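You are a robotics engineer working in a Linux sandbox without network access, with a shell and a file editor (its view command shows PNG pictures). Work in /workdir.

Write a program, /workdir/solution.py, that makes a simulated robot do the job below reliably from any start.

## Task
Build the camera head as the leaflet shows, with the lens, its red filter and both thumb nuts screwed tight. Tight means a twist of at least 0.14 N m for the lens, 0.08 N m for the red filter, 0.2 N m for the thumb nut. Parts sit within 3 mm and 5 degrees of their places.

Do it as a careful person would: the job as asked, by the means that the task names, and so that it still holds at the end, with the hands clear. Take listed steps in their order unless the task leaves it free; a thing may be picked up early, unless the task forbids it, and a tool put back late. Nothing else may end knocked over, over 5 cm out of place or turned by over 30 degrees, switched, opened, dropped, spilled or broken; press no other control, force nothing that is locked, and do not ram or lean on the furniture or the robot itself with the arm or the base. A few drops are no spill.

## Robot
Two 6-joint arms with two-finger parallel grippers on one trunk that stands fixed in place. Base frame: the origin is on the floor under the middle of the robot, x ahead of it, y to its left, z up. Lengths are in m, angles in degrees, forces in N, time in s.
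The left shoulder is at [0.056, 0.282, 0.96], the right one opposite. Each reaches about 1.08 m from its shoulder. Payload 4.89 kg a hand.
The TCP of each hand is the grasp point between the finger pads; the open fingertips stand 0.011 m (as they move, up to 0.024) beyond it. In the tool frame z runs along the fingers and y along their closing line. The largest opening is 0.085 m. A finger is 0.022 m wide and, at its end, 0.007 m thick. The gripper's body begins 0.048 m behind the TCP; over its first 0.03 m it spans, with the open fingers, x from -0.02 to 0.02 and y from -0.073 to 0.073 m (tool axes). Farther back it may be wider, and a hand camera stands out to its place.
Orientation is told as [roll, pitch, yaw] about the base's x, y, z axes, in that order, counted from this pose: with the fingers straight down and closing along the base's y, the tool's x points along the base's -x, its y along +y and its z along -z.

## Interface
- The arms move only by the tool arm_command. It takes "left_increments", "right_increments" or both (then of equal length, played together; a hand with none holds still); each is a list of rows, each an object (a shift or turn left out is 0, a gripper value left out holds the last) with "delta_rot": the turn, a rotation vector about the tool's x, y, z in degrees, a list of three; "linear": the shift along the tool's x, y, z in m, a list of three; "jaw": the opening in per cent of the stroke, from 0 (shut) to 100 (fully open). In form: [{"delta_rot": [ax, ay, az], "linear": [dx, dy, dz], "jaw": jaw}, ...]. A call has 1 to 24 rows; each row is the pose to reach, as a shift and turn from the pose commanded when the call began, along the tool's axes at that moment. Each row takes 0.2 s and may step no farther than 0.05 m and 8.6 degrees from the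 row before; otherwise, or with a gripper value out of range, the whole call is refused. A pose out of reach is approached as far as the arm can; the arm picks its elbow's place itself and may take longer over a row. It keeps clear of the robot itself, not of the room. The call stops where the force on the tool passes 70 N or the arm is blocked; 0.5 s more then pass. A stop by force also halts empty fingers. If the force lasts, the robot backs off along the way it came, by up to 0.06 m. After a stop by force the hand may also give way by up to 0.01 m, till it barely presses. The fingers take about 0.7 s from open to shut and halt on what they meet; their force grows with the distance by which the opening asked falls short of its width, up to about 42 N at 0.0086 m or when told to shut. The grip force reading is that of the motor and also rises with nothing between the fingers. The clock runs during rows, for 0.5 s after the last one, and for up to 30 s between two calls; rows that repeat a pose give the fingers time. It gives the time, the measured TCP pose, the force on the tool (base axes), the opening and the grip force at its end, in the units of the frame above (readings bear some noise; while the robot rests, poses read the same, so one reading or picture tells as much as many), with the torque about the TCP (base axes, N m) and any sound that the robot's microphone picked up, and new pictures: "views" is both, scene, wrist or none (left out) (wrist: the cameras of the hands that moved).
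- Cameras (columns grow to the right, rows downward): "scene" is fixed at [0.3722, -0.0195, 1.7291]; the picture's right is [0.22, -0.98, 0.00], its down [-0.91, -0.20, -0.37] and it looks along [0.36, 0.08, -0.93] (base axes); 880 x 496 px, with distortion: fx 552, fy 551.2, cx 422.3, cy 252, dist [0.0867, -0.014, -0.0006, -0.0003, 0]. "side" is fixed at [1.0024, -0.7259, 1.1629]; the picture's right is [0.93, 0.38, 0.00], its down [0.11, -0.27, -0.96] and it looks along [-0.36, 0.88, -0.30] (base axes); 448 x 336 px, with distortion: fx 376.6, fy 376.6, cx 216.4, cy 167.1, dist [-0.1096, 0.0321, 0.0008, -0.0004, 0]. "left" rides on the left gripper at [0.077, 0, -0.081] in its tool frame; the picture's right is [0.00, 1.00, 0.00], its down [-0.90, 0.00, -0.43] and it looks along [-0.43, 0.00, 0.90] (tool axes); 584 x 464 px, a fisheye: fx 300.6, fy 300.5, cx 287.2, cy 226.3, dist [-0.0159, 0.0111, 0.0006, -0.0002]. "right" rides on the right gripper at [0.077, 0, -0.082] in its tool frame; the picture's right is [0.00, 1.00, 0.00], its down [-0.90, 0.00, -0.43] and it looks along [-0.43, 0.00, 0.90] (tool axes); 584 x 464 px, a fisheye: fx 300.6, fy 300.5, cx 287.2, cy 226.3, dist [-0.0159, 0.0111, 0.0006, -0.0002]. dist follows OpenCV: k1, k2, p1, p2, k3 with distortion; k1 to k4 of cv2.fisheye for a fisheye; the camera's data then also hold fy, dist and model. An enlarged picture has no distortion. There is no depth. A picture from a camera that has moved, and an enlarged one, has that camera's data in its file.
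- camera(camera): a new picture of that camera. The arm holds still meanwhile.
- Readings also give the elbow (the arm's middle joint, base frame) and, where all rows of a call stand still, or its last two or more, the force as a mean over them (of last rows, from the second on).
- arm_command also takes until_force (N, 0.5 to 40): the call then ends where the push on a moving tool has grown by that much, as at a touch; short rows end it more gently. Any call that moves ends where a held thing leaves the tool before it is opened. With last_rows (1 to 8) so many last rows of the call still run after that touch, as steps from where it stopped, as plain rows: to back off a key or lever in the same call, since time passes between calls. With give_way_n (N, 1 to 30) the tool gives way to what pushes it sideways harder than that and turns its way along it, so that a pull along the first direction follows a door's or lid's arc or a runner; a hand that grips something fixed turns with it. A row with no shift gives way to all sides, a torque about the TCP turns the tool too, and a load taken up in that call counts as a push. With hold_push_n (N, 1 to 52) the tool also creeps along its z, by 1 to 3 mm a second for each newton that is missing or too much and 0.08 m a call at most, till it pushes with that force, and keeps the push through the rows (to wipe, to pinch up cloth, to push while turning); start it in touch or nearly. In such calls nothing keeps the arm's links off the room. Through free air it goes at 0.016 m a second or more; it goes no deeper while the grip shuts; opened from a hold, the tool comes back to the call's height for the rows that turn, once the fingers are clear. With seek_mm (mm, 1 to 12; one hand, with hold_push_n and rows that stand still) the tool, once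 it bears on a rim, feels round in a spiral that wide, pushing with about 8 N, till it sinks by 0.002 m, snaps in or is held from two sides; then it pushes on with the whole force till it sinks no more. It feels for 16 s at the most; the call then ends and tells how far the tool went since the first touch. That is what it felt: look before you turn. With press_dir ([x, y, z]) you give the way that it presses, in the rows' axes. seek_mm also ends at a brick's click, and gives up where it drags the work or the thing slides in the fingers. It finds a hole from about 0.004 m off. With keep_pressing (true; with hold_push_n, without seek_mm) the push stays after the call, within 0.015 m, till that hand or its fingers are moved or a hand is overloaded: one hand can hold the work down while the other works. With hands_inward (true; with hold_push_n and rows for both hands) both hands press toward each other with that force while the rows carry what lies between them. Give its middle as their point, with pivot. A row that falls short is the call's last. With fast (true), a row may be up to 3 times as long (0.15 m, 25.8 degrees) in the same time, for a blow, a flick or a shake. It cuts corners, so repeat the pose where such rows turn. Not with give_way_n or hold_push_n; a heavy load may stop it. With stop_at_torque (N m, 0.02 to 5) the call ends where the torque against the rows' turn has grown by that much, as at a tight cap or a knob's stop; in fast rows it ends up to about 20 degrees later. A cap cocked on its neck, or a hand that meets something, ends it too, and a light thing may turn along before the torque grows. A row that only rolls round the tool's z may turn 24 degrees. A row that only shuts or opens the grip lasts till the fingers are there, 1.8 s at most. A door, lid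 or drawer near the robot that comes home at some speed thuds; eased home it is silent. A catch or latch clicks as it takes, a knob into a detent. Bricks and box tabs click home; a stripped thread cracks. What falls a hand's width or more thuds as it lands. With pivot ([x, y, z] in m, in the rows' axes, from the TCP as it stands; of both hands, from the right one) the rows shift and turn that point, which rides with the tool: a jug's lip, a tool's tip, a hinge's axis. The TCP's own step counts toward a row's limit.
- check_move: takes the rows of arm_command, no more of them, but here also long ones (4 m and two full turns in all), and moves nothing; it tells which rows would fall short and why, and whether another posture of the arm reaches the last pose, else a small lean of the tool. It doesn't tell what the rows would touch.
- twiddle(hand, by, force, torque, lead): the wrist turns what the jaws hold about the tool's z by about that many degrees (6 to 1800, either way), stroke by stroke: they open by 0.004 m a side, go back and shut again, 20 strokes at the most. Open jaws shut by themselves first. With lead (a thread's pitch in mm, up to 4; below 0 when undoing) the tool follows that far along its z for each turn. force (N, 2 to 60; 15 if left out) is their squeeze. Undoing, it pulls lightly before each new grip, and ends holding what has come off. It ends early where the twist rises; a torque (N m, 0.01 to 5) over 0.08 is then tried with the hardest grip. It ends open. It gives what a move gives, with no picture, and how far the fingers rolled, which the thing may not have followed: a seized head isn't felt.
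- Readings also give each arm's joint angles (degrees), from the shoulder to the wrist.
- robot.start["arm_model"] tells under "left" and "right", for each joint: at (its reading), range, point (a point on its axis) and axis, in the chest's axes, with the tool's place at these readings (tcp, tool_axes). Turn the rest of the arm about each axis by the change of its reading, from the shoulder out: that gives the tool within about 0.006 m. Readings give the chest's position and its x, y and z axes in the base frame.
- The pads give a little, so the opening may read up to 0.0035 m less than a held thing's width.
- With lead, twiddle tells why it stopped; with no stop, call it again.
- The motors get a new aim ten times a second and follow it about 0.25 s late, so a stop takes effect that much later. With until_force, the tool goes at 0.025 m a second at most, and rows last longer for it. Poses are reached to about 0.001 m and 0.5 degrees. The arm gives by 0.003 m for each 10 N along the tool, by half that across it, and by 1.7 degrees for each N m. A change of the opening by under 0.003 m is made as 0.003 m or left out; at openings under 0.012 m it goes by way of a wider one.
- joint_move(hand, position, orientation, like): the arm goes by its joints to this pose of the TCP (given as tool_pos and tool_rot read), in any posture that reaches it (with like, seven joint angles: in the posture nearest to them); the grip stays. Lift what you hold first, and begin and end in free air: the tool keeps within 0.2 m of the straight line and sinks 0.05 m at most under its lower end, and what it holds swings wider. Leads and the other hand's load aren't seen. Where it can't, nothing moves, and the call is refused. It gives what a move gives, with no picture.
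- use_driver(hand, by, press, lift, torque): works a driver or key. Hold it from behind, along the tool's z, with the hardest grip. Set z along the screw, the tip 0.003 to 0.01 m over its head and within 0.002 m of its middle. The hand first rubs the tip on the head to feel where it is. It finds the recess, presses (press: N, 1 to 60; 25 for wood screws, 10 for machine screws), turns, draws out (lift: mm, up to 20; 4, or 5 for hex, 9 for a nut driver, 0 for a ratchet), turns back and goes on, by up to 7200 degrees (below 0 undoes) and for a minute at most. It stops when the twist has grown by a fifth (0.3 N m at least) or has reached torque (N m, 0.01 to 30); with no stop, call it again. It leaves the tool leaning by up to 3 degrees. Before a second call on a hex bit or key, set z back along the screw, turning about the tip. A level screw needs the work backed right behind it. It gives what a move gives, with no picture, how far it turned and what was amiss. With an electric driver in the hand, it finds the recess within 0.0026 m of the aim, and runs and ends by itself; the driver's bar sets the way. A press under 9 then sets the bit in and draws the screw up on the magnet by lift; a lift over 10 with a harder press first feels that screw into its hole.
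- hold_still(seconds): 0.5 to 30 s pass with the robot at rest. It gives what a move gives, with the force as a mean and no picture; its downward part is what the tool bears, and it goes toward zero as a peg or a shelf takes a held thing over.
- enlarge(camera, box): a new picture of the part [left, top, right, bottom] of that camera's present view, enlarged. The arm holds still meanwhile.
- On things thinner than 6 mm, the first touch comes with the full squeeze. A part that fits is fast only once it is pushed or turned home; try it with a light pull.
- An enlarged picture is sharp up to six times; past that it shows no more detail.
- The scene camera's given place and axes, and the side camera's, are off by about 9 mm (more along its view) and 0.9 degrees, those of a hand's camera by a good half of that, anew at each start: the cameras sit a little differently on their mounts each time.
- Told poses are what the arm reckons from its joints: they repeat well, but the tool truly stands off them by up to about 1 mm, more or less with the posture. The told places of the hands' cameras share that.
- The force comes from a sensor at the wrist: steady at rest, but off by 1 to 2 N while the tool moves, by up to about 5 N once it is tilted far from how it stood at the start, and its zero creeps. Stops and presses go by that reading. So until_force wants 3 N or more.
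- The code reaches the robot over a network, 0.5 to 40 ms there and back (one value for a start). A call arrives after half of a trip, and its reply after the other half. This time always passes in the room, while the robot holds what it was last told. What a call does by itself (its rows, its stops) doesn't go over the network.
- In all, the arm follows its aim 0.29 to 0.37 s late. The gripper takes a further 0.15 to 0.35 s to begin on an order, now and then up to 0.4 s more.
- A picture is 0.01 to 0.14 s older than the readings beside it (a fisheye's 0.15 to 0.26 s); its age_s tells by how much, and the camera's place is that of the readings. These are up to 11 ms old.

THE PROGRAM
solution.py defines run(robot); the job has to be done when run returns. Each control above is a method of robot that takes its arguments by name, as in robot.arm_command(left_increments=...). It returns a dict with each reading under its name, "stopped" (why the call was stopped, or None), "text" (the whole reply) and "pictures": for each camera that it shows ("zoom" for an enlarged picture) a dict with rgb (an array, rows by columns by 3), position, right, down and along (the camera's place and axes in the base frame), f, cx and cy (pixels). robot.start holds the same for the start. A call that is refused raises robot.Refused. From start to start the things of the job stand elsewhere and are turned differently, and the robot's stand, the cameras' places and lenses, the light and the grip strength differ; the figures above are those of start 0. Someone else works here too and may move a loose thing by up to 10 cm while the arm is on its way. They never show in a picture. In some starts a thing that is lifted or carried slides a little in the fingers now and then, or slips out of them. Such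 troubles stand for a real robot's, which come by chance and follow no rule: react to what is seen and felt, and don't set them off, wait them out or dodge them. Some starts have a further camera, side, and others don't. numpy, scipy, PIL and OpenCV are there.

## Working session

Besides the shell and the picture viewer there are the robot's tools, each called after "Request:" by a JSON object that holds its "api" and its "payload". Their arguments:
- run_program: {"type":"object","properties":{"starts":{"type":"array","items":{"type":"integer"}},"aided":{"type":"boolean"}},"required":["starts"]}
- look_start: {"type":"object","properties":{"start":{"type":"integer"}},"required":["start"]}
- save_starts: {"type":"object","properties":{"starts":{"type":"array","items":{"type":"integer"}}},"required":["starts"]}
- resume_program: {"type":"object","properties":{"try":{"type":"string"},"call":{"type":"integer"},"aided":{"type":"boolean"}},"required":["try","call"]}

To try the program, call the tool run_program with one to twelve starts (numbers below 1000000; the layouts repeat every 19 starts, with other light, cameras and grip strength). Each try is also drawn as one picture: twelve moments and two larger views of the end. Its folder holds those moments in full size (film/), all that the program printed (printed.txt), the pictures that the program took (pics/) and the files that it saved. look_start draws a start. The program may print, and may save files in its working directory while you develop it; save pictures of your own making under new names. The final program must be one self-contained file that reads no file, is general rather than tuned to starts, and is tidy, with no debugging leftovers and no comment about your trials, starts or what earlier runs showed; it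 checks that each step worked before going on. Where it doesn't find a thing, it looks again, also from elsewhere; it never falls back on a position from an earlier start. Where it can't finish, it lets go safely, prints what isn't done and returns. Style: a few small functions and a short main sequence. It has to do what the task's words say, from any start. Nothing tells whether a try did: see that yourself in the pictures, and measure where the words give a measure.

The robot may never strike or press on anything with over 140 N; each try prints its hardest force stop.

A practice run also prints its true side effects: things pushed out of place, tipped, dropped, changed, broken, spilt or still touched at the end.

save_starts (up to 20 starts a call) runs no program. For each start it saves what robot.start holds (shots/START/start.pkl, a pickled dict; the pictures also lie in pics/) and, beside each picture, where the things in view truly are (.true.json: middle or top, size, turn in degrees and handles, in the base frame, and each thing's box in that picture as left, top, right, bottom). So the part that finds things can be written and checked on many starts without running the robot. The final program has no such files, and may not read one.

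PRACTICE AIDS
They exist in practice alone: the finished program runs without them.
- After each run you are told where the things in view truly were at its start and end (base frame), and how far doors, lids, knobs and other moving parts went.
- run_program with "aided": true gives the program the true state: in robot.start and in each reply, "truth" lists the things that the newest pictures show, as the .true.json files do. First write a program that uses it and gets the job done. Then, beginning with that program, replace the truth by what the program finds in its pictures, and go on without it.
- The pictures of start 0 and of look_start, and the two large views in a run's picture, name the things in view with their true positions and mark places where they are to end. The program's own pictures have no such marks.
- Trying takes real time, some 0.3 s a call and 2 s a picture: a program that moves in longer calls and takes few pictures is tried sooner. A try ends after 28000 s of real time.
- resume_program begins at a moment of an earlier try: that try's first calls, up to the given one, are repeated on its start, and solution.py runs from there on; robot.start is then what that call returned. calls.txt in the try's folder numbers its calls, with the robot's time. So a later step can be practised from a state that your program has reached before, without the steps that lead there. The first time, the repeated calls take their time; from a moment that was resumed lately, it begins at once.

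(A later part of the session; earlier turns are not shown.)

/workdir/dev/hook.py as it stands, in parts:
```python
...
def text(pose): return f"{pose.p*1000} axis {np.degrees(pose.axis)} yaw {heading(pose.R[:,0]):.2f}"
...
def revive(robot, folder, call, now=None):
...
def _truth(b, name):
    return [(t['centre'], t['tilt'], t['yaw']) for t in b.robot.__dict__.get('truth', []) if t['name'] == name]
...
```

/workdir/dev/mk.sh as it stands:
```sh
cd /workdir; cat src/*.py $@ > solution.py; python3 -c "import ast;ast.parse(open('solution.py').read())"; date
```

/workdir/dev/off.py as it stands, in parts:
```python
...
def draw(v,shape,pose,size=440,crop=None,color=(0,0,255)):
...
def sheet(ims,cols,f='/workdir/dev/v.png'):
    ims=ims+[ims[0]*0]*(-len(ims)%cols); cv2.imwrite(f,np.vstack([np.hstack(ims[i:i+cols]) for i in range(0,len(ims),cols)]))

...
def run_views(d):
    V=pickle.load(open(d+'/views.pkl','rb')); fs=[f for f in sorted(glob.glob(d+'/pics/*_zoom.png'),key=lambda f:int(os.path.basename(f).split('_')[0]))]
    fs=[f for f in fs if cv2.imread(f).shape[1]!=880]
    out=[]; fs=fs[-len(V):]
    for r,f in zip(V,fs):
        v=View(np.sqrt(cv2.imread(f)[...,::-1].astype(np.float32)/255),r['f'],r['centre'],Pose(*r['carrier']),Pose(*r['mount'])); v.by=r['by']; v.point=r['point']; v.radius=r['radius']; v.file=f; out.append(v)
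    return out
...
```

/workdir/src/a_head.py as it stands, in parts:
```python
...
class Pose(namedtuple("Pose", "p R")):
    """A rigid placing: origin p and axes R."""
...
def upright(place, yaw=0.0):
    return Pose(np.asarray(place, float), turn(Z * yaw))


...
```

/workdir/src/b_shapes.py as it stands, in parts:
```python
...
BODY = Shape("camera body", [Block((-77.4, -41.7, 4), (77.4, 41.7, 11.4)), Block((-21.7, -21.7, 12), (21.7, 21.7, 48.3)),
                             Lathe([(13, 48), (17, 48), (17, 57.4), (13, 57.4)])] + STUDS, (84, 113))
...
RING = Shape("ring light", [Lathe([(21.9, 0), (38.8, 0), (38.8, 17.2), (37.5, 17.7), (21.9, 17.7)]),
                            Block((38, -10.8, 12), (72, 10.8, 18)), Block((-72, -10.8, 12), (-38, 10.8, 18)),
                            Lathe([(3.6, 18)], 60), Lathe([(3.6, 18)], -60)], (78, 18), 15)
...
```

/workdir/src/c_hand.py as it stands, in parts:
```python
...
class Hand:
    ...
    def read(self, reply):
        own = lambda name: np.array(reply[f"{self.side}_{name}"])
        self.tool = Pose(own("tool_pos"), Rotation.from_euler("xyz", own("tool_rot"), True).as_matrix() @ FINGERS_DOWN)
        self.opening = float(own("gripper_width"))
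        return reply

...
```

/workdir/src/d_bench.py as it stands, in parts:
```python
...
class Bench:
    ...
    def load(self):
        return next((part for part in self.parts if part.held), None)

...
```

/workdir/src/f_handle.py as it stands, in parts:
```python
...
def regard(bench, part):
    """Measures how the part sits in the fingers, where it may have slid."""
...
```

```bash
cd /workdir && bash dev/lg2.sh 035_start101 035_start100 035_start97 | cut -c1-420; n=$(grep -n "installed spacer" runs/035_start101/log.txt | tail -1 | cut -d: -f1); sed -n "$n,+95p" runs/035_start101/log.txt | cut -c1-230
```

```text
=== 035_start101
 board 0.85 0.59@0 0.58@0 M:ring; 0.78@0 0.45@179 M:thum; 0.81@0 0.41@179 M:thum; 0.72@26 M:red; 0.68@90 M:lens; @ 66 t 121.8
 0.69@90 M:lens; GF/l50/o49 b0.80 h(22.6 -0.1 41.2|-36 -0) down 0.76@0 M:lens; GT/l0/o49 b0.68 h(0.7 -0.3 49.8|0 0) fg40 in(0.2 -0.1 57.0) T0.1:360 T0.1:360 T0.1:360 T0.1:340! T0.2:0! b0.83 ok+0.0 @ 148 t 394.3
 0.70@26 M:red; GT/l26/o50 b0.80 h(-0.5 -0.1 28.1|1 1) fg41 in(-0.3 0.3 96.8) T0.1:360 T0.1:360 T0.1:340! T0.14:1! b0.90 ok-0.2 @ 193 t 570.7
 0.68@0 0.68@180 M:spac; GT/l0/o28 b0.82 h(-0.8 -0.2 85.1|-0 0) fg42 in(59.4 0.6 10.7) b0.89 ok-2.7 @ 225 t 622.8
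 0.65@0 0.65@180 M:spac; GT/l0/o28 b0.81 h(-0.5 0.1 84.3|0 -0) fg40 fg41 in(-60.0 0.7 11.1) b0.88 ok-2.1 @ 263 t 682.4
 0.61@1 0.61@1 M:ring; GT/l0/o85 b0.59 h(0.0 -0.2 16.9|1 -0) fg39 fg40 SEEK fg39 SEEK fg34 SEEK f-g39 in(-0.8 0.8 81.6) b0.15 b0.14 b0.15 
   !! ("the ring light doesn't sit right",) ['confirm', 'install', 'persist']
   M:ring NO; M:ring NO; 
   !! ('the ring light is nowhere to be seen',) ['locate', 'fetch', 'install']
   
   !! ('the ring light is nowhere to be seen',) ['locate', 'fetch', 'install']
   
   !! ('the ring light is nowhere to be seen',) ['locate', 'fetch', 'install']
   
   !! ('the ring light is nowhere to be seen',) ['locate', 'fetch', 'install']
   
   !! ('the ring light is nowhere to be seen',) ['locate', 'fetch', 'install']
   
   !! ('the ring light is nowhere to be seen',) ['locate', 'fetch', 'install']
   
   !! ('the ring light is nowhere to be seen',) ['locate', 'fetch', 'install']
  
=== 035_start100
 board 0.83 0.64@0 M:ring; 0.89@0 0.44@180 M:thum; 0.89@0 0.44@179 M:thum; 0.80@1 0.43@176 M:red; 0.72@90 0.42@94 M:lens; @ 64 t 116.0
 0.44@94 0.73@90 M:lens; GF/l0/o49 b0.80 h(35.8 -0.3 13.7|-57 -0) down 0.42@93 0.75@90 M:lens; GF/l50/o49 b0.87 h(22.9 -0.5 41.9|-37 0) down 0.83@0 M:lens; GT/l0/o49 b0.82 h(0.4 -0.4 49.8|-0 0) fg27 in(0.3 -0.1 56.8) T0.1:360 T0.1:360 T0.1:360 T0.1:297! T0.2:0! b0.87 ok+0.2 @ 170 t 422.5
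 0.78@2 0.43@170 M:red; GT/l0/o50 b0.84 h(-0.3 -0.4 27.6|0 0) fg28 in(0.2 0.1 96.8) T0.1:360 T0.1:360 T0.1:350! T0.14:1! BODY1.6 b0.91 ok-0.4 @ 218 t 596.1
 0.75@0 0.75@180 M:spac; GT/l0/o28 b0.87 h(0.5 -0.5 83.3|0 0) fg28 in(60.2 -0.1 11.4) b0.89 ok-0.6 @ 252 t 650.0
 0.80@0 0.80@180 M:spac; GT/l0/o28 b0.88 h(-0.8 -0.1 84.5|0 -0) fg28 in(-59.9 0.5 11.6) b0.89 ok-0.6 @ 282 t 697.2
 0.65@0 M:ring; GT/l0/o85 b0.69 h(-0.2 -0.5 19.0|0 0) fg27 in(0.3 0.1 85.7) b0.70 ok-0.1 @ 319 t 762.1
 0.92@0 0.47@180 M:thum; GT/l0/o39 b0.88 h(-0.5 -0.3 28.3|0 -0) fg28 in(60.2 0.3 109.9) T0.1:360 T0.1:360 T0.1:360 T0.1:360 T0.1:360 T0.1:360 T0.1:1! T0.26:7! BODY1.5 b0.95 ok+0.3 @ 384 t 1051.3
 0.83@0 0.42@180 M:thum; GT/l0/o39 b0.87 h(0.4 -0.3 28.6|0 -0) fg28 in(-60.4 0.5 109.9) T0.1:360 T0.1:360 T0.1:360 T0.1:360 T0.1:360 T0.1:360 T0.1:10! T0.26:6! BODY1.5 b0.94 ok+0.1 @ 455 t 1351.5

=== 035_start97
 board 0.83 0.57@0 0.56@0 M:ring; 0.88@0 0.42@177 M:thum; 0.73@1 M:thum; 0.82@1 0.43@170 M:red; 0.55@89 0.55@89 M:lens; @ 64 t 112.9
 0.71@90 M:lens; GF/l10/o49 b0.77 h(35.3 0.1 7.2|-56 -0) down 0.40@91 0.71@90 M:lens; GF/l40/o49 b0.73 h(26.5 -0.2 37.4|-43 0) down 0.80@0 M:lens; GT/l0/o49 b0.80 h(-0.1 -0.1 49.8|0 -0) fg26 in(-0.2 -0.1 56.7) T0.1:360 T0.1:360 T0.1:360 T0.1:307! T0.2:0! b0.84 ok-0.2 @ 170 t 421.1
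 0.78@1 0.41@167 M:red; GT/l0/o50 b0.83 h(-0.5 -0.1 28.1|0 -0) fg26 in(0.0 0.2 96.8) T0.1:360 T0.1:360 T0.1:307! T0.14:1! b0.91 ok-0.5 @ 222 t 592.5
 0.75@0 0.75@180 M:spac; GT/l0/o28 b0.84 h(0.2 -0.3 84.3|-0 0) fg26 in(60.2 0.4 11.2) b0.89 ok-2.3 @ 263 t 657.4
 0.74@0 0.74@180 M:spac; GT/l0/o28 b0.87 h(0.0 0.2 84.5|-0 -0) fg25 fg26 SEEK fg25 in(-59.8 -1.6 11.1) b0.89 ok-2.5 @ 303 t 723.9
 0.53@0 0.53@0 M:ring; GT/l0/o85 
   !! ('the ring light has been moved',) ['pick', 'fetch', 'install']
   M:ring NO; 0.54@1 0.55@1 M:ring; GT/l0/o85 b0.63 h(-0.2 -0.2 16.4|0 0) fg25 in(0.4 0.5 85.5) b0.69 ok-0.4 @ 360 t 834.3
 0.92@0 0.41@177 M:thum; GF/l30/o39 b0.89 h(3.4 -0.0 30.6|-28 -0) down 0.73@0 0.46@180 M:thum; GT/l0/o39 b0.90 h(0.6 -0.0 27.5|0 -0) fg26 in(60.2 -0.4 109.8) T0.1:360 T0.1:360 T0.1:360 T0.1:360 T0.1:360 T0.1:360 T0.1:1! T0.26:22 T0.25:0! BODY1.3 b0.93 ok+0.3 @ 459 t 1178.6
 0.79@0 M:thum; GF/l10/o39 b0.93 h(10.4 -0.1 32.3|-10 0) down 0.88@1 0.48@177 M:thum; GT/l0/o39 b0.89 h(-0.7 -0.0 27.8|1 0) fg25 in(-60.4 0.0 109.5) T0.1:360 T0.1:360 T0.1:360 T0.1:360 T0.1:360 T0.1:307! T0.26:22 T0.25:7! BODY1.3 b0.93 ok+0.2 @ 546 t 1505.8

== installed spacer at call 263 cpu 57
#264 t687.3 travel<views<measure  p[ 569.3 -626.8  881.5] r[-0.2, -10.1, -29.6] F[1.3, -0.4, -1.5] M[0.05, 0.17, 0.01] w27.5 g0  
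#265 view 84 views<measure<locate
#266 t691.0 travel<views<measure  p[ 544.9 -636.5  880.6] r[0.2, -10.1, -105.3] F[0.2, 0.3, -1.9] M[-0.1, 0.08, 0.0] w27.5 g0  
#267 view 85 views<measure<locate
      agree ring light 0.62
      fit 0.61@1
      agree ring light 0.33
      agree ring light 0.34
      agree ring light 0.62
      fit 0.61@1
   measure ring light True [ 550.3  -615.53  759.36] tilt 0.0 []
   grip True open 85 lean 0 [ 0.    0.   16.15] axis [  0.    0.  -57.3] yaw -0.00
#268 t695.9 jaws<pick<fetch  p[ 544.9 -636.4  880.6] r[0.2, -10.1, -105.3] F[0.0, 0.7, -1.8] M[-0.14, 0.03, 0.0] w85.3 g0  
#269 t698.0 travel<pick<fetch  p[ 549.4 -615.2  811.2] r[0.0, 0.0, -111.2] F[0.1, -0.8, 0.0] M[0.13, 0.03, 0.03] w85.3 g0  
#270 view 86 pick<fetch<install
      agree ring light 0.69
#271 t699.7 move<settle<pick  p[ 550.4 -616.1  790.1] r[0.0, 0.0, -111.2] F[-0.4, -0.8, -1.0] M[0.12, -0.05, 0.03] w85.3 g0  
#272 t701.1 settle<pick<fetch  p[ 550.6 -614.7  788.8] r[0.0, 0.0, -111.2] F[-0.3, -0.1, -0.5] M[0.02, -0.04, 0.03] w85.3 g0  
#273 t702.6 settle<pick<fetch  p[ 549.6 -615.4  789.1] r[0.0, 0.0, -111.2] F[-0.3, -1.0, -0.8] M[0.15, -0.05, 0.03] w85.3 g0  
#274 t704.0 settle<pick<fetch  p[ 550.7 -614.9  789.3] r[0.0, 0.0, -111.2] F[-0.7, -0.5, -0.8] M[0.08, -0.09, 0.0] w85.3 g0  
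#275 t705.7 feel<pick<fetch {'until_force': 6} p[ 550.7 -616.3  767. ] r[0.0, 0.0, -111.2] F[-0.8, -0.1, -0.9] M[0.03, -0.09, 0.01] w85.3 g0  
#276 t707.3 move<settle<pick  p[ 549.6 -615.7  765.9] r[0.0, 0.0, -111.2] F[-0.2, -0.4, -0.8] M[0.07, -0.03, 0.02] w85.3 g0  
#277 t708.8 settle<pick<fetch  p[ 550.4 -614.7  766.3] r[0.0, 0.0, -111.2] F[0.5, -0.5, -0.7] M[0.08, 0.06, 0.02] w85.3 g0  
#278 t710.2 settle<pick<fetch  p[ 550.4 -614.9  766.8] r[0.0, 0.0, -111.2] F[-0.4, 0.1, -0.3] M[-0.02, -0.06, 0.01] w85.3 g0  
#279 t711.7 settle<pick<fetch  p[ 549.7 -615.6  766.7] r[0.0, 0.0, -111.2] F[-0.4, 0.0, -0.6] M[0.0, -0.04, 0.01] w85.3 g0  
#280 t713.5 jaws<pick<fetch  p[ 549.9 -615.6  766.9] r[0.1, 0.0, -111.2] F[-0.7, 0.4, 3.6] M[0.0, 0.18, 0.07] w78.0 g40  
#281 t715.8 move<lift<pick  p[ 550.2 -615.4  811. ] r[0.1, 0.0, -111.2] F[-0.2, -0.5, -2.4] M[0.07, -0.02, 0.01] w78.0 g40  
   picked [ 0.4  0.  16.4] axis [ -0.   -0.  -57.3] yaw 0.03
== picked at call 281 cpu 60
#282 t721.3 travel<present<install  p[ 497.5 -379.9  911. ] r[-0.1, 0.2, -4.0] F[-0.4, -0.4, -2.3] M[0.08, -0.05, 0.02] w78.0 g40  
#283 t722.7 travel<present<install  p[ 495.6 -380.5  906.6] r[-0.1, 0.1, -4.0] F[-0.1, -0.3, -1.4] M[0.05, -0.01, 0.02] w78.0 g41  
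#284 view 87 sight_body<present<install
#285 view 88 sight_marks<sight_body<present
      agree stud tip 0.80
#286 view 89 sight_marks<sight_body<present
      agree stud tip 0.79
      agree camera body 0.50
   resect 2 [0.17 0.02 0.18 0.02] [ 496.08 -380.19  750.43] axis [ 0.  -0.  57.3] yaw -93.88 
   body moved 0.37 []
#287 view 90 regard<present<install
      best ring light 0.59 [ 495.51 -380.71  889.7 ] axis [-0.53  0.14 57.29] yaw 175.94
   held [ 0.03 -0.17 16.9 ] axis [  0.71  -0.04 -57.29] yaw 0.10
== presented at call 287 cpu 67
#288 t733.2 move<insert<install  p[ 496.8 -380.4  906.8] r[0.0, 0.9, -93.5] F[-0.5, 0.3, -2.0] M[-0.05, -0.07, 0.03] w77.5 g40  
#289 t734.9 move<settle<insert  p[ 495.5 -380.5  872.5] r[-0.1, 0.9, -94.0] F[0.1, -0.1, -1.9] M[0.01, 0.03, 0.03] w77.5 g40  
#290 t736.3 settle<insert<install  p[ 496.9 -380.5  872.4] r[-0.1, 0.9, -94.0] F[0.0, 0.0, -2.3] M[0.01, 0.01, 0.02] w77.5 g39  
#291 t737.7 settle<insert<install  p[ 496.4 -380.   872.3] r[-0.1, 0.9, -94.0] F[-0.6, -0.1, -2.1] M[0.02, -0.07, 0.01] w77.5 g39  
#292 t739.2 settle<insert<install  p[ 495.7 -380.9  872.7] r[-0.1, 0.9, -94.0] F[-0.3, -0.1, -2.4] M[0.04, -0.03, 0.03] w77.5 g40  
#293 t740.3 feel<insert<install {'until_force': 4} p[ 496.2 -380.8  870. ] r[-0.1, 0.8, -94.0] F[0.9, -0.3, 0.5] M[0.03, 0.08, 0.05] w77.5 g39 row 3: TOUCH; cp now lies on the row's line, as far along as t 
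#294 t741.3 feel<insert<install {'until_force': 4} p[ 496.1 -380.8  870. ] r[-0.2, 0.8, -94.0] F[0.4, -0.6, -0.8] M[0.11, 0.03, 0.02] w77.5 g40 row 2: TOUCH; cp now lies on the row's line, as far along as t 
#295 t758.5 insert<install<persist {'hold_push_n': 6, 'seek_mm': 2} p[ 496.6 -379.7  867.6] r[-0.1, 0.7, -93.1] F[-0.2, -0.5, 2.6] M[0.09, 0.02, 0.0] w77.2 g38  {'the right tool went since the first touch': [0.0007, 0.0012, -0.002
   TEXT ['the right tool went since the first touch: [0.0007, 0.0012, -0.002]']
#296 t759.4 feel<insert<install {'until_force': 4} p[ 496.4 -379.6  867.6] r[-0.1, 0.7, -93.5] F[-0.2, -0.1, -0.1] M[0.04, 0.0, 0.07] w77.2 g39 row 1: TOUCH; cp now lies on the row's line, as far along as t 
#297 t774.6 insert<install<persist {'hold_push_n': 6, 'seek_mm': 2} p[ 498.9 -380.3  859.2] r[-0.1, 1.6, -94.9] F[0.0, -0.1, -0.2] M[0.02, 0.01, 0.03] w75.9 g35 row 4: it sank and bears again, or is held from two sides; cp is now 
   TEXT ['the right tool went since the first touch: [0.0021, -0.0003, -0.0085]', 'stopped in row 4 (right hand): it sank and bears again, or is held from two sides; the commanded pose is now the measured one']
#298 t775.6 feel<insert<install {'until_force': 4} p[ 498.8 -380.3  859.1] r[-0.1, 1.6, -94.9] F[-0.4, 0.0, -0.4] M[-0.02, -0.06, 0.02] w75.9 g34 row 2: TOUCH; cp now lies on the row's line, as far along as t 
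#299 t790.9 insert<install<persist {'hold_push_n': 6, 'seek_mm': 2} p[ 497.2 -380.4  844. ] r[-0.3, 2.6, -92.8] F[0.2, 0.2, -1.6] M[-0.02, 0.04, 0.02] w75.3 g39 row 4: it sank and bears again, or is held from two sides; cp is now 
   TEXT ['the right tool went since the first touch: [-0.0018, 0.0, -0.0153]', 'stopped in row 4 (right hand): it sank and bears again, or is held from two sides; the commanded pose is now the measured one']
#300 t792.0 feel<insert<install {'until_force': 4} p[ 497.2 -380.3  848.9] r[-0.3, 2.6, -92.8] F[-0.6, -0.5, -1.6] M[0.08, -0.07, 0.0] w75.3 g39  
   inserted [-0.75  0.85 81.59] axis [ 1.88  0.29 57.26] yaw -179.02
== inserted at call 300 cpu 67
#301 t793.2 jaws<let_go<install  p[ 497.2 -380.3  849. ] r[-0.3, 2.6, -92.8] F[-0.6, 0.0, -0.8] M[0.02, -0.07, -0.01] w85.3 g0  
#302 t795.3 move<let_go<install  p[ 497.2 -381.9  894.3] r[-0.3, 2.6, -92.8] F[0.3, -0.5, -1.3] M[0.09, 0.06, 0.01] w85.3 g0  
#303 t799.2 travel<confirm<install  p[ 496.  -380.   920.5] r[0.1, 0.0, -3.8] F[-0.4, -0.3, -1.2] M[0.04, -0.06, 0.01] w85.3 g0  
#304 view 91 sight_body<confirm<install
#305 view 92 sight_marks<sight_body<confirm
      agree stud tip 0.79
#306 view 93 sight_marks<sight_body<confirm
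      agree stud tip 0.78
      agree camera body 0.45
   resect 2 [0.01 0.   0.01 0.  ] [ 496.11 -380.07  750.43] axis [-0.   0.  57.3] yaw -93.88 
   body moved 0.12 []
#307 view 94 confirm<install<persist
      best ring light 0.15 [ 496.22 -380.    842.55] axis [-0.04  0.19 57.3 ] yaw -93.76
#308 t805.5 travel<confirm<install  p[ 496.3 -380.4  920.3] r[0.1, 0.0, -48.8] F[-0.3, -0.2, -1.3] M[0.02, -0.04, 0.01] w85.3 g0  
#309 view 95 sight_body<confirm<install
#310 view 96 sight_marks<sight_body<confirm
      agree stud tip 0.76
#311 view 97 sight_marks<sight_body<confirm
      agree stud tip 0.81
      agree camera body 0.50
   resect 2 [0.02 0.03 0.02 0.02] [ 496.01 -380.04  750.43] axis [ 0.   0.  57.3] yaw -93.84 
   body moved 0.11 []
#312 view 98 confirm<install<persist
      best ring light 0.14 [ 496.11 -380.07  838.9 ] axis [-0.03 -0.36 57.29] yaw -89.72
#313 t813.1 travel<confirm<install  p[ 496.2 -380.3  920.3] r[0.2, 0.1, 40.8] F[0.0, 0.0, -0.5] M[0.0, -0.01, 0.02] w85.3 g0  
#314 view 99 sight_body<confirm<install
#315 view 100 sight_marks<sight_body<confirm
      agree stud tip 0.82
#316 view 101 sight_marks<sight_body<confirm
      agree stud tip 0.72
      agree camera body 0.50
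   resect 2 [0.02 0.02 0.03 0.03] [ 496.12 -380.05  750.43] axis [ 0.   0.  57.3] yaw -93.91 
   body moved 0.12 []
#317 view 102 confirm<install<persist
```

View /workdir/runs/035_start101/film.png

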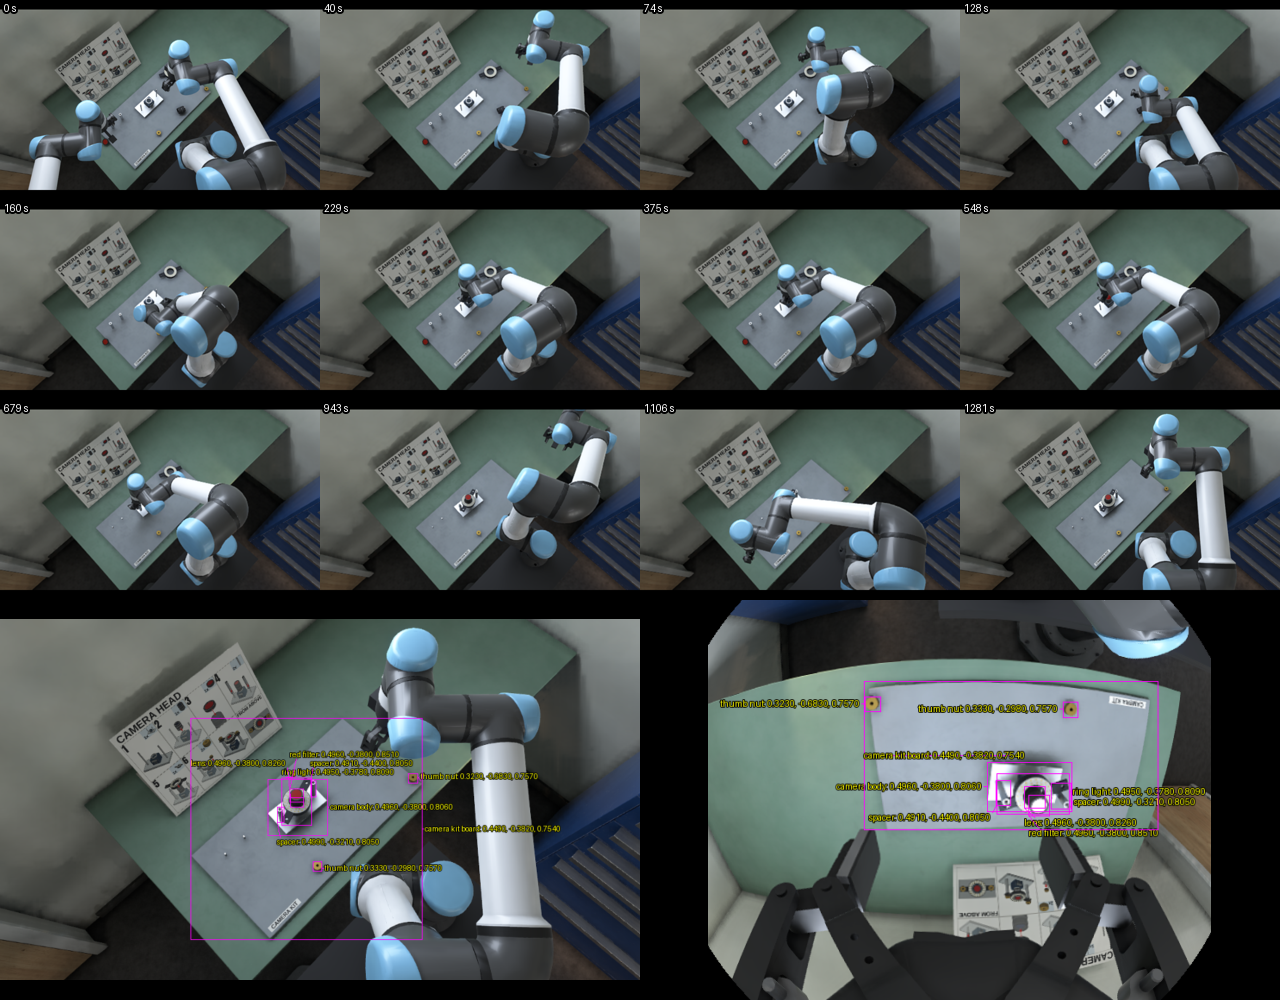

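```bash
cd /workdir && cat > dev/t27.py <<'E'
exec(open('/workdir/dev/off.py').read())
d='/workdir/runs/035_start101'
V=run_views(d); ST=pickle.load(open(d+'/states.pkl','rb'))
st=ST[287]; held=[Pose(*p[2]) for p in st['parts'] if p[2]][0]; body=Pose(*st['body'])
ims=[draw(V[90],RING,V[90].carrier@held,660), draw(V[87],BODY,body,660), draw(V[94],BODY,body,660), draw(V[86],RING,upright([.5503,-.6155,.75],69),660)]
sheet(ims,2)
E
python3 dev/t27.py
```

```text
(no output)
```

View /workdir/dev/v.png

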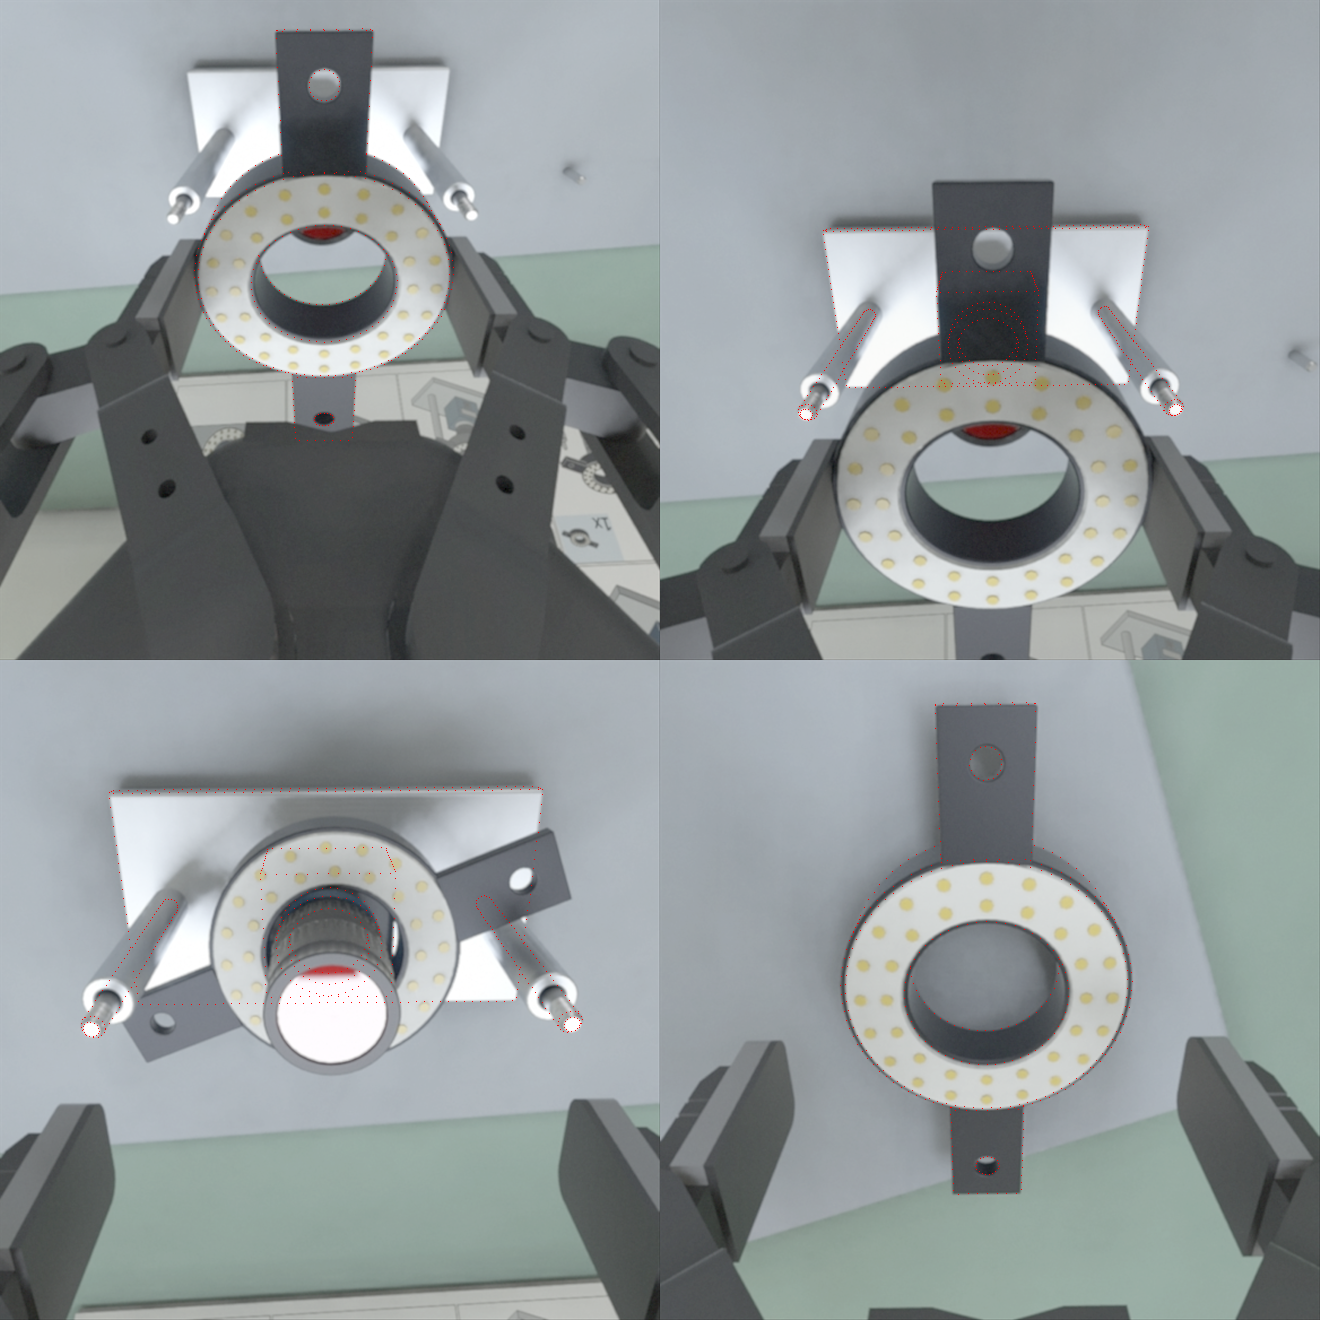

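```bash
cd /workdir && grep -n -B1 "slipped out" runs/*/log.txt | grep "#" | cut -c1-220; echo; grep -n "has slid" runs/*/log.txt | cut -c1-150; echo; for f in runs/*/log.txt; do grep -B1 "inserted \[" $f | grep "^#" | grep -v TOUCH | sed "s|^|$f |" | cut -c1-200; done; echo; grep -l "slipped" runs/*/printed.txt
```

```text
runs/020_start12/log.txt-366-#234 t603.1 travel<present<install  p[ 813.3 -319.1  870.5] r[0.0, -0.1, 49.3] F[0.9, -0.5, 0.3] M[0.05, 0.1, 0.02] w52.0 g2 row 5: the held thing left the tool; cp is now the measured one 
runs/020_start12/log.txt-511-#325 t949.4 move<lift<pick  p[ 722.6 -210.3  818.8] r[-0.1, -0.2, 9.9] F[0.9, -0.2, 0.7] M[0.01, 0.11, 0.01] w0.0 g19 row 6: the held thing left the tool; cp is now the measured one 
runs/023_start63/log.txt-441-#263 t675.4 travel<present<install  p[ 549.5 -614.7  898. ] r[-0.1, -0.1, -111.0] F[0.1, 0.2, 0.0] M[-0.02, 0.01, 0.01] w28.1 g0 row 5: the held thing left the tool; cp is now the measured on
runs/027_start59/log.txt-145-#82 t160.0 move<lift<pick  p[664.8  68.5 826.4] r[0.1, -9.8, -23.1] F[0.3, -0.1, 0.8] M[0.01, 0.04, 0.02] w23.1 g2 row 8: the held thing left the tool; cp is now the measured one 
runs/027_start59/log.txt-602-#371 t885.6 move<lift<pick  p[ 675.8 -121.5  824. ] r[0.0, 0.0, 9.9] F[-0.6, -0.2, 0.1] M[0.03, -0.09, 0.04] w0.0 g15 row 7: the held thing left the tool; cp is now the measured one 


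runs/010_start7/log.txt #97 t162.9 feel<insert<install {'until_force': 4} p[721.2 -22.6 855.7] r[-0.3, -0.1, 41.7] F[0.9, 0.6, 0.6] M[-0.02, 0.11, 0.01] w35.2 stopped in row 3 (right hand): the force 
runs/010_start7/log.txt #138 t336.1 feel<insert<install {'until_force': 4} p[720.3 -23.6 874.7] r[0.2, 0.4, 41.4] F[1.0, 1.3, 1.2] M[-0.15, 0.05, 0.0] w35.2 stopped in row 3 (right hand): the force on
runs/020_start12/log.txt #208 t559.3 feel<insert<install {'until_force': 4} p[667.   23.5 855.5] r[-1.0, -2.3, 44.5] F[-3.2, -1.9, 1.4] M[0.1, 0.21, 0.02] w13.6 g23  
runs/020_start12/log.txt #269 t678.3 feel<insert<install {'until_force': 4} p[709.3 -17.9 853.6] r[0.2, 0.8, -44.7] F[0.2, -0.1, 2.8] M[-0.02, 0.03, 0.04] w75.7 g22  
runs/027_start72/log.txt #251 t686.0 feel<insert<install {'until_force': 4} p[690.1 -49.1 843.8] r[0.7, 2.1, 46.5] F[0.6, -0.6, 3.2] M[0.08, 0.11, 0.02] w13.6 g20  
runs/035_start101/log.txt #300 t792.0 feel<insert<install {'until_force': 4} p[ 497.2 -380.3  848.9] r[-0.3, 2.6, -92.8] F[-0.6, -0.5, -1.6] M[0.08, -0.07, 0.0] w75.3 g39  

runs/020_start12/printed.txt
runs/023_start63/printed.txt
runs/027_start59/printed.txt
runs/033_start100/printed.txt
runs/033_start101/printed.txt
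runs/033_start98/printed.txt
runs/033_start99/printed.txt
```

```bash
cd /workdir && sed -n '/#20[0-9] /p;/#26[0-9] /p' runs/020_start12/log.txt | cut -c1-260; echo; sed -n '/#24[4-9] /p;/#25[0-3] /p' runs/027_start72/log.txt | cut -c1-260; grep -h "feel<insert" runs/02*/log.txt runs/03*/log.txt | grep -o " g[0-9]* .\{0,14\}" | sed 's/ g[0-9]* //; s/row [0-9]*//' | sort | uniq -c; for s in 98 99 100 101; do echo "== $s"; cat runs/033_start$s/printed.txt; grep -n -B6 "hold_still" runs/033_start$s/calls.txt | cut -d: -f2- | cut -d- -f2- | tr '\n' ';' | sed 's/arm_command/a/g; s/;-;/\n/g'; echo; done
```

```text
#200 t536.9 move<settle<insert  p[665.3  22.  965.6] r[-1.1, -2.9, 44.4] F[0.1, -0.8, 4.6] M[0.03, 0.1, 0.03] w13.6 g23  
#201 t538.4 settle<insert<install  p[665.3  22.1 965.6] r[-1.1, -2.9, 44.4] F[-0.1, -1.2, 6.3] M[0.09, 0.09, 0.03] w13.6 g23  
#202 t539.9 settle<insert<install  p[664.8  22.1 965.5] r[-1.1, -2.9, 44.4] F[0.1, -1.1, 8.3] M[0.1, 0.12, 0.04] w13.6 g22  
#203 t541.4 settle<insert<install  p[665.   22.5 965.4] r[-1.1, -3.0, 44.4] F[0.4, -1.0, 9.9] M[0.11, 0.13, 0.04] w13.6 g22  
#204 t542.9 feel<insert<install {'until_force': 4} p[664.6  22.5 955.8] r[-1.1, -3.1, 44.4] F[0.6, -0.7, 0.1] M[0.08, 0.07, 0.02] w13.6 g23 row 5: TOUCH; cp now lies on the row's line, as far along as t 
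#205 t544.4 feel<insert<install {'until_force': 4} p[665.1  22.6 943.7] r[-1.3, -2.5, 44.5] F[0.8, -0.2, 0.6] M[0.06, 0.08, 0.04] w13.6 g23 row 5: TOUCH; cp now lies on the row's line, as far along as t 
#206 t545.4 feel<insert<install {'until_force': 4} p[665.1  22.7 943.2] r[-1.2, -2.4, 44.5] F[0.4, -0.1, -0.3] M[0.01, 0.09, 0.01] w13.6 g23 row 2: TOUCH; cp now lies on the row's line, as far along as t 
#207 t558.1 insert<install<persist {'hold_push_n': 6, 'seek_mm': 2} p[667.   23.6 864.2] r[-1.0, -2.2, 44.5] F[-3.2, -1.7, 1.7] M[0.08, 0.24, 0.03] w13.6 g23  
#208 t559.3 feel<insert<install {'until_force': 4} p[667.   23.5 855.5] r[-1.0, -2.3, 44.5] F[-3.2, -1.9, 1.4] M[0.1, 0.21, 0.02] w13.6 g23  
#209 t561.4 jaws<let_go<install  p[666.3  22.9 855. ] r[-1.0, -2.3, 44.5] F[0.4, -0.4, 0.6] M[0.04, 0.03, 0.03] w28.1 g0  
#260 t652.2 move<insert<install  p[709.7 -18.  905.7] r[0.2, 0.5, -46.4] F[0.6, -0.5, -1.3] M[0.04, 0.09, 0.02] w77.3 g21  
#261 t653.9 move<settle<insert  p[708.7 -17.8 875.2] r[-0.5, 0.2, -46.4] F[0.1, -0.5, -0.7] M[0.05, 0.0, 0.03] w77.3 g21  
#262 t655.6 settle<insert<install  p[708.8 -18.9 875.6] r[0.1, 0.5, -45.9] F[0.7, -0.2, -1.0] M[0.02, 0.09, 0.02] w77.3 g20  
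#263 t657.2 settle<insert<install  p[709.9 -18.3 875.6] r[0.1, 0.5, -45.9] F[0.7, 0.0, -1.4] M[-0.01, 0.09, 0.02] w77.3 g21  
#264 t658.7 settle<insert<install  p[708.9 -17.9 875.9] r[0.1, 0.5, -45.9] F[0.7, 0.2, -1.3] M[-0.03, 0.09, 0.03] w77.3 g21  
#265 t660.2 settle<insert<install  p[709.  -17.8 875.7] r[0.1, 0.5, -45.9] F[0.3, -0.1, -0.7] M[-0.01, 0.03, 0.03] w77.3 g21  
#266 t661.4 feel<insert<install {'until_force': 4} p[709.1 -17.8 871.7] r[0.1, 0.5, -45.9] F[0.6, -0.1, 1.1] M[-0.02, 0.02, 0.04] w77.3 g21 row 3: TOUCH; cp now lies on the row's line, as far along as t 
#267 t662.4 feel<insert<install {'until_force': 4} p[709.  -17.8 871.7] r[0.1, 0.5, -45.9] F[0.7, -0.2, 1.4] M[0.01, 0.04, 0.03] w77.3 g21 row 2: TOUCH; cp now lies on the row's line, as far along as t 
#268 t677.4 insert<install<persist {'hold_push_n': 6, 'seek_mm': 2} p[709.2 -17.8 853.7] r[0.2, 0.8, -44.7] F[0.5, -0.4, 1.1] M[0.01, 0.05, 0.05] w75.7 g22 row 4: it sank and bears again, or is held from two sides; cp is now the measured one {'the right tool w
#269 t678.3 feel<insert<install {'until_force': 4} p[709.3 -17.9 853.6] r[0.2, 0.8, -44.7] F[0.2, -0.1, 2.8] M[-0.02, 0.03, 0.04] w75.7 g22  

#244 t667.5 move<settle<insert  p[688.9 -49.8 951.8] r[-0.2, -0.2, 46.4] F[-0.5, 0.4, 0.5] M[-0.06, -0.08, 0.02] w14.0 g20  
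#245 t669.1 settle<insert<install  p[688.6 -48.8 950.8] r[0.6, -0.1, 46.4] F[-0.3, 0.4, 0.0] M[-0.07, -0.05, 0.03] w14.0 g20  
#246 t670.8 settle<insert<install  p[688.5 -49.9 951.4] r[0.2, 0.3, 46.5] F[0.3, 0.5, -0.2] M[-0.07, 0.03, 0.01] w14.0 g19  
#247 t672.3 settle<insert<install  p[689.1 -49.3 951.1] r[0.2, 0.3, 46.5] F[-1.1, 0.3, 0.3] M[-0.05, -0.17, 0.01] w14.0 g20  
#248 t673.8 feel<insert<install {'until_force': 4} p[689.3 -49.3 937.2] r[0.1, 0.2, 46.5] F[0.9, 1.1, 1.8] M[-0.07, -0.02, 0.02] w14.0 g20 row 5: TOUCH; cp now lies on the row's line, as far along as t 
#249 t674.8 feel<insert<install {'until_force': 4} p[689.3 -49.2 936.7] r[0.2, 0.2, 46.5] F[0.5, 1.0, 0.4] M[-0.03, -0.06, 0.02] w14.0 g20 row 2: TOUCH; cp now lies on the row's line, as far along as t 
#250 t684.7 insert<install<persist {'hold_push_n': 6, 'seek_mm': 2} p[689.8 -49.2 857.1] r[0.6, 2.0, 46.5] F[1.0, 0.5, 0.0] M[0.04, -0.08, 0.02] w13.6 g20  {'the right tool went since the first touch': [0.0005, -0.0003, -0.0792]}
#251 t686.0 feel<insert<install {'until_force': 4} p[690.1 -49.1 843.8] r[0.7, 2.1, 46.5] F[0.6, -0.6, 3.2] M[0.08, 0.11, 0.02] w13.6 g20  
#252 t687.2 jaws<let_go<install  p[689.6 -48.9 841.6] r[0.3, 1.7, 46.5] F[1.0, 0.2, 0.5] M[-0.01, 0.13, 0.01] w28.0 g0  
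#253 t689.3 move<let_go<install  p[690.9 -49.1 887.1] r[0.3, 1.7, 46.5] F[0.4, 0.7, -0.6] M[-0.09, 0.07, 0.02] w28.0 g0  
      4  
     32 : TOUCH;
    168 : TOUCH; 
== 98
install: it slipped out of the fingers
install: it slipped out of the fingers
The camera head is built.
339 814.5 s a;340 816.0 s a;341 817.4 s a;342 818.9 s a;343 820.1 s a;344 821.8 s a;345 823.3 s hold_still
421 1122.9 s a;422 1124.5 s a;423 1126.2 s a;424 1127.8 s a;425 1129.1 s a;426 1130.7 s a;427 1132.3 s hold_still
514 1452.9 s a;515 1466.2 s twiddle;516 1468.2 s a;517 1470.3 s a;518 1470.4 s enlarge;519 1473.6 s enlarge;520 1475.3 s hold_still;
== 99
install: the red filter doesn't go in
install: it slipped out of the fingers
The camera head is built.
177 450.0 s a;178 467.2 s a;179 468.3 s a;180 485.5 s a;181 486.6 s a;182 503.8 s a;183 505.3 s hold_still
387 955.5 s a;388 957.0 s a;389 958.4 s a;390 959.9 s a;391 962.1 s a;392 965.2 s a;393 966.7 s hold_still
522 1553.9 s a;523 1567.1 s twiddle;524 1569.2 s a;525 1571.1 s a;526 1571.1 s enlarge;527 1574.4 s enlarge;528 1576.2 s hold_still;
== 100
install: it slipped out of the fingers
install: the ring light has been moved
install: it slipped out of the fingers
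The camera head is built.
134 241.6 s a;135 243.0 s a;136 244.4 s a;137 245.8 s a;138 247.6 s a;139 249.3 s a;140 250.8 s hold_still
328 772.4 s enlarge;329 775.8 s a;330 775.8 s enlarge;331 779.1 s a;332 783.5 s a;333 783.5 s enlarge;334 785.1 s hold_still
356 827.1 s a;357 828.5 s a;358 829.9 s a;359 831.3 s a;360 833.1 s a;361 834.6 s a;362 836.1 s hold_still
537 1479.7 s a;538 1492.9 s twiddle;539 1494.8 s a;540 1497.1 s a;541 1497.1 s enlarge;542 1500.1 s enlarge;543 1501.7 s hold_still;
== 101
install: the lens has been moved
install: it slipped out of the fingers
install: it slipped out of the fingers
The camera head is built.
68 125.8 s enlarge;69 129.4 s a;70 129.4 s enlarge;71 133.4 s a;72 137.7 s a;73 137.7 s enlarge;74 139.2 s hold_still
163 348.7 s a;164 350.1 s a;165 351.6 s a;166 353.0 s a;167 354.9 s a;168 356.9 s a;169 358.4 s hold_still
527 1390.4 s a;528 1391.8 s a;529 1393.3 s a;530 1394.7 s a;531 1396.0 s a;532 1397.4 s a;533 1398.9 s hold_still
592 1675.5 s a;593 1688.2 s twiddle;594 1690.3 s a;595 1692.4 s a;596 1692.4 s enlarge;597 1695.3 s enlarge;598 1697.0 s hold_still;
```

```bash
cd /workdir && grep -l revive dev/exp*.py; cat dev/exp16.py; echo; cat dev/exp15.py; sed -n 280,296p runs/035_start101/calls.txt
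```

```text
dev/exp10.py
dev/exp11.py
dev/exp12.py
dev/exp13.py
dev/exp14.py
dev/exp15.py
dev/exp3.py
dev/exp7.py
dev/exp8.py
dev/exp9.py
dev/exp_common2.py

_shortfall = Hand.shortfall
Hand.shortfall = lambda self, tool, reserve=0.008: _shortfall(self, tool, 0.032 if reserve == 0.009 else reserve)
_wrap('draw_near', lambda r, b: mark(b, 'drawn'))


def run(robot):
    b, done = revive(robot, '027_start72', 360, 388)
    hand = b.hand
    def tr():
        r = robot.camera(camera='right'); return [(t['name'][:5], t['centre'], t['yaw']) for t in r.get('truth', []) if t['name'] in ('thumb nut', 'camera body') and t['centre'][2] > .8]
    def mz(n=6): return round(np.mean([robot.hold_still(seconds=0.5)['right_moment'][2] for _ in range(n)]), 3)
    print('zero', mz(), tr())
    for k in range(6):
        print(hand.twiddle(8, 1.0, 0.24), tr())
    hand.move(hand.tool.moved(Z * 0.02)); hand.jaws(0.010)
    p = b.body(SEATS[5].place); 
    print(hand.feel(-Z * 0.03, 5), hand.tool.p, hand.opening)
    for push in (30, 50):
        for k in range(5):
            r = hand.read(robot.arm_command(right_increments=[{}] * 4 * (k == 0) + [{'delta_rot': [0, 0, 2]}, {'delta_rot': [0, 0, 4]}], hold_push_n=push, keep_pressing=True))
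            print(push, r['right_moment'], r['right_wrist_force'], r['right_tool_pos'], r['right_tool_rot'], r['right_gripper_width'], r['stopped'])
        print(tr())
    robot.camera(camera='scene')
    hand.move(hand.tool.moved(Z * 0.02)); print(tr())
280 713.5 s arm_command
281 715.8 s arm_command
282 721.3 s arm_command
283 722.7 s arm_command
284 722.8 s enlarge
285 724.4 s enlarge
286 724.5 s enlarge
287 724.6 s enlarge
288 733.2 s arm_command
289 734.9 s arm_command
290 736.3 s arm_command
291 737.7 s arm_command
292 739.2 s arm_command
293 740.3 s arm_command
294 741.3 s arm_command
295 758.5 s arm_command
296 759.4 s arm_command
```

```bash
cd /workdir && cat > dev/exp19.py <<'E'


def run(robot):
    b, done = revive(robot, '035_start101', 287, 292)
    part = b.load
    print('believed', text(b.hand.tool @ part.held))
    regard(b, part)
    print('seen', text(b.hand.tool @ part.held), _truth(b, 'ring light'), _truth(b, 'camera body'))
E
bash dev/mk.sh dev/hook.py dev/exp19.py
```

```text
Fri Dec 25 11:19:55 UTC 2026
```

Request:
{"api": "resume_program", "payload": {"try": "035_start101", "call": 292, "aided": true}}

```text
start 101: the program ran to its end; ended at 741 s after 2 calls; force stops 0; side effects: head light is still touched; picture: runs/036_start101/film.png
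truly, at the start (base frame, m): camera body middle [0.494, -0.381, 0.806], turned -89.0 degrees; ring light middle [0.55, -0.615, 0.759], turned 69.0 degrees; spacer middle [0.537, -0.21, 0.793], turned -89.0 degrees; spacer middle [0.536, -0.14, 0.793], turned -89.0 degrees; lens middle [0.336, -0.483, 0.768], turned -109.0 degrees; red filter middle [0.504, -0.06, 0.751], turned -39.0 degrees; thumb nut middle [0.333, -0.298, 0.757], turned 74.0 degrees; thumb nut middle [0.323, -0.683, 0.757], turned 126.0 degrees; camera kit board middle [0.449, -0.382, 0.754], turned -89.0 degrees
truly, at the end (base frame, m): camera body middle [0.496, -0.38, 0.806], turned -94.0 degrees; ring light middle [0.495, -0.38, 0.863], turned 91.0 degrees; spacer middle [0.491, -0.44, 0.805], turned -104.0 degrees; spacer middle [0.499, -0.32, 0.805], turned -113.0 degrees; lens middle [0.496, -0.38, 0.826], turned 111.0 degrees; red filter middle [0.496, -0.38, 0.851], turned -131.0 degrees; thumb nut middle [0.333, -0.298, 0.757], turned 74.0 degrees; thumb nut middle [0.323, -0.683, 0.757], turned 126.0 degrees; camera kit board middle [0.449, -0.382, 0.754], turned -89.0 degrees; leaflet middle [0.821, -0.326, 0.873], turned -90.0 degrees
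believed [ 495.52 -380.49  855.8 ] axis [ 0.04 -0.19 57.3 ] yaw 85.90
seen [ 495.55 -380.32  853.66] axis [ 0.13 -0.11 57.3 ] yaw 90.71 [([0.495, -0.38, 0.863], 1, 91.0)] [([0.496, -0.38, 0.806], 0, -94.0)]
```

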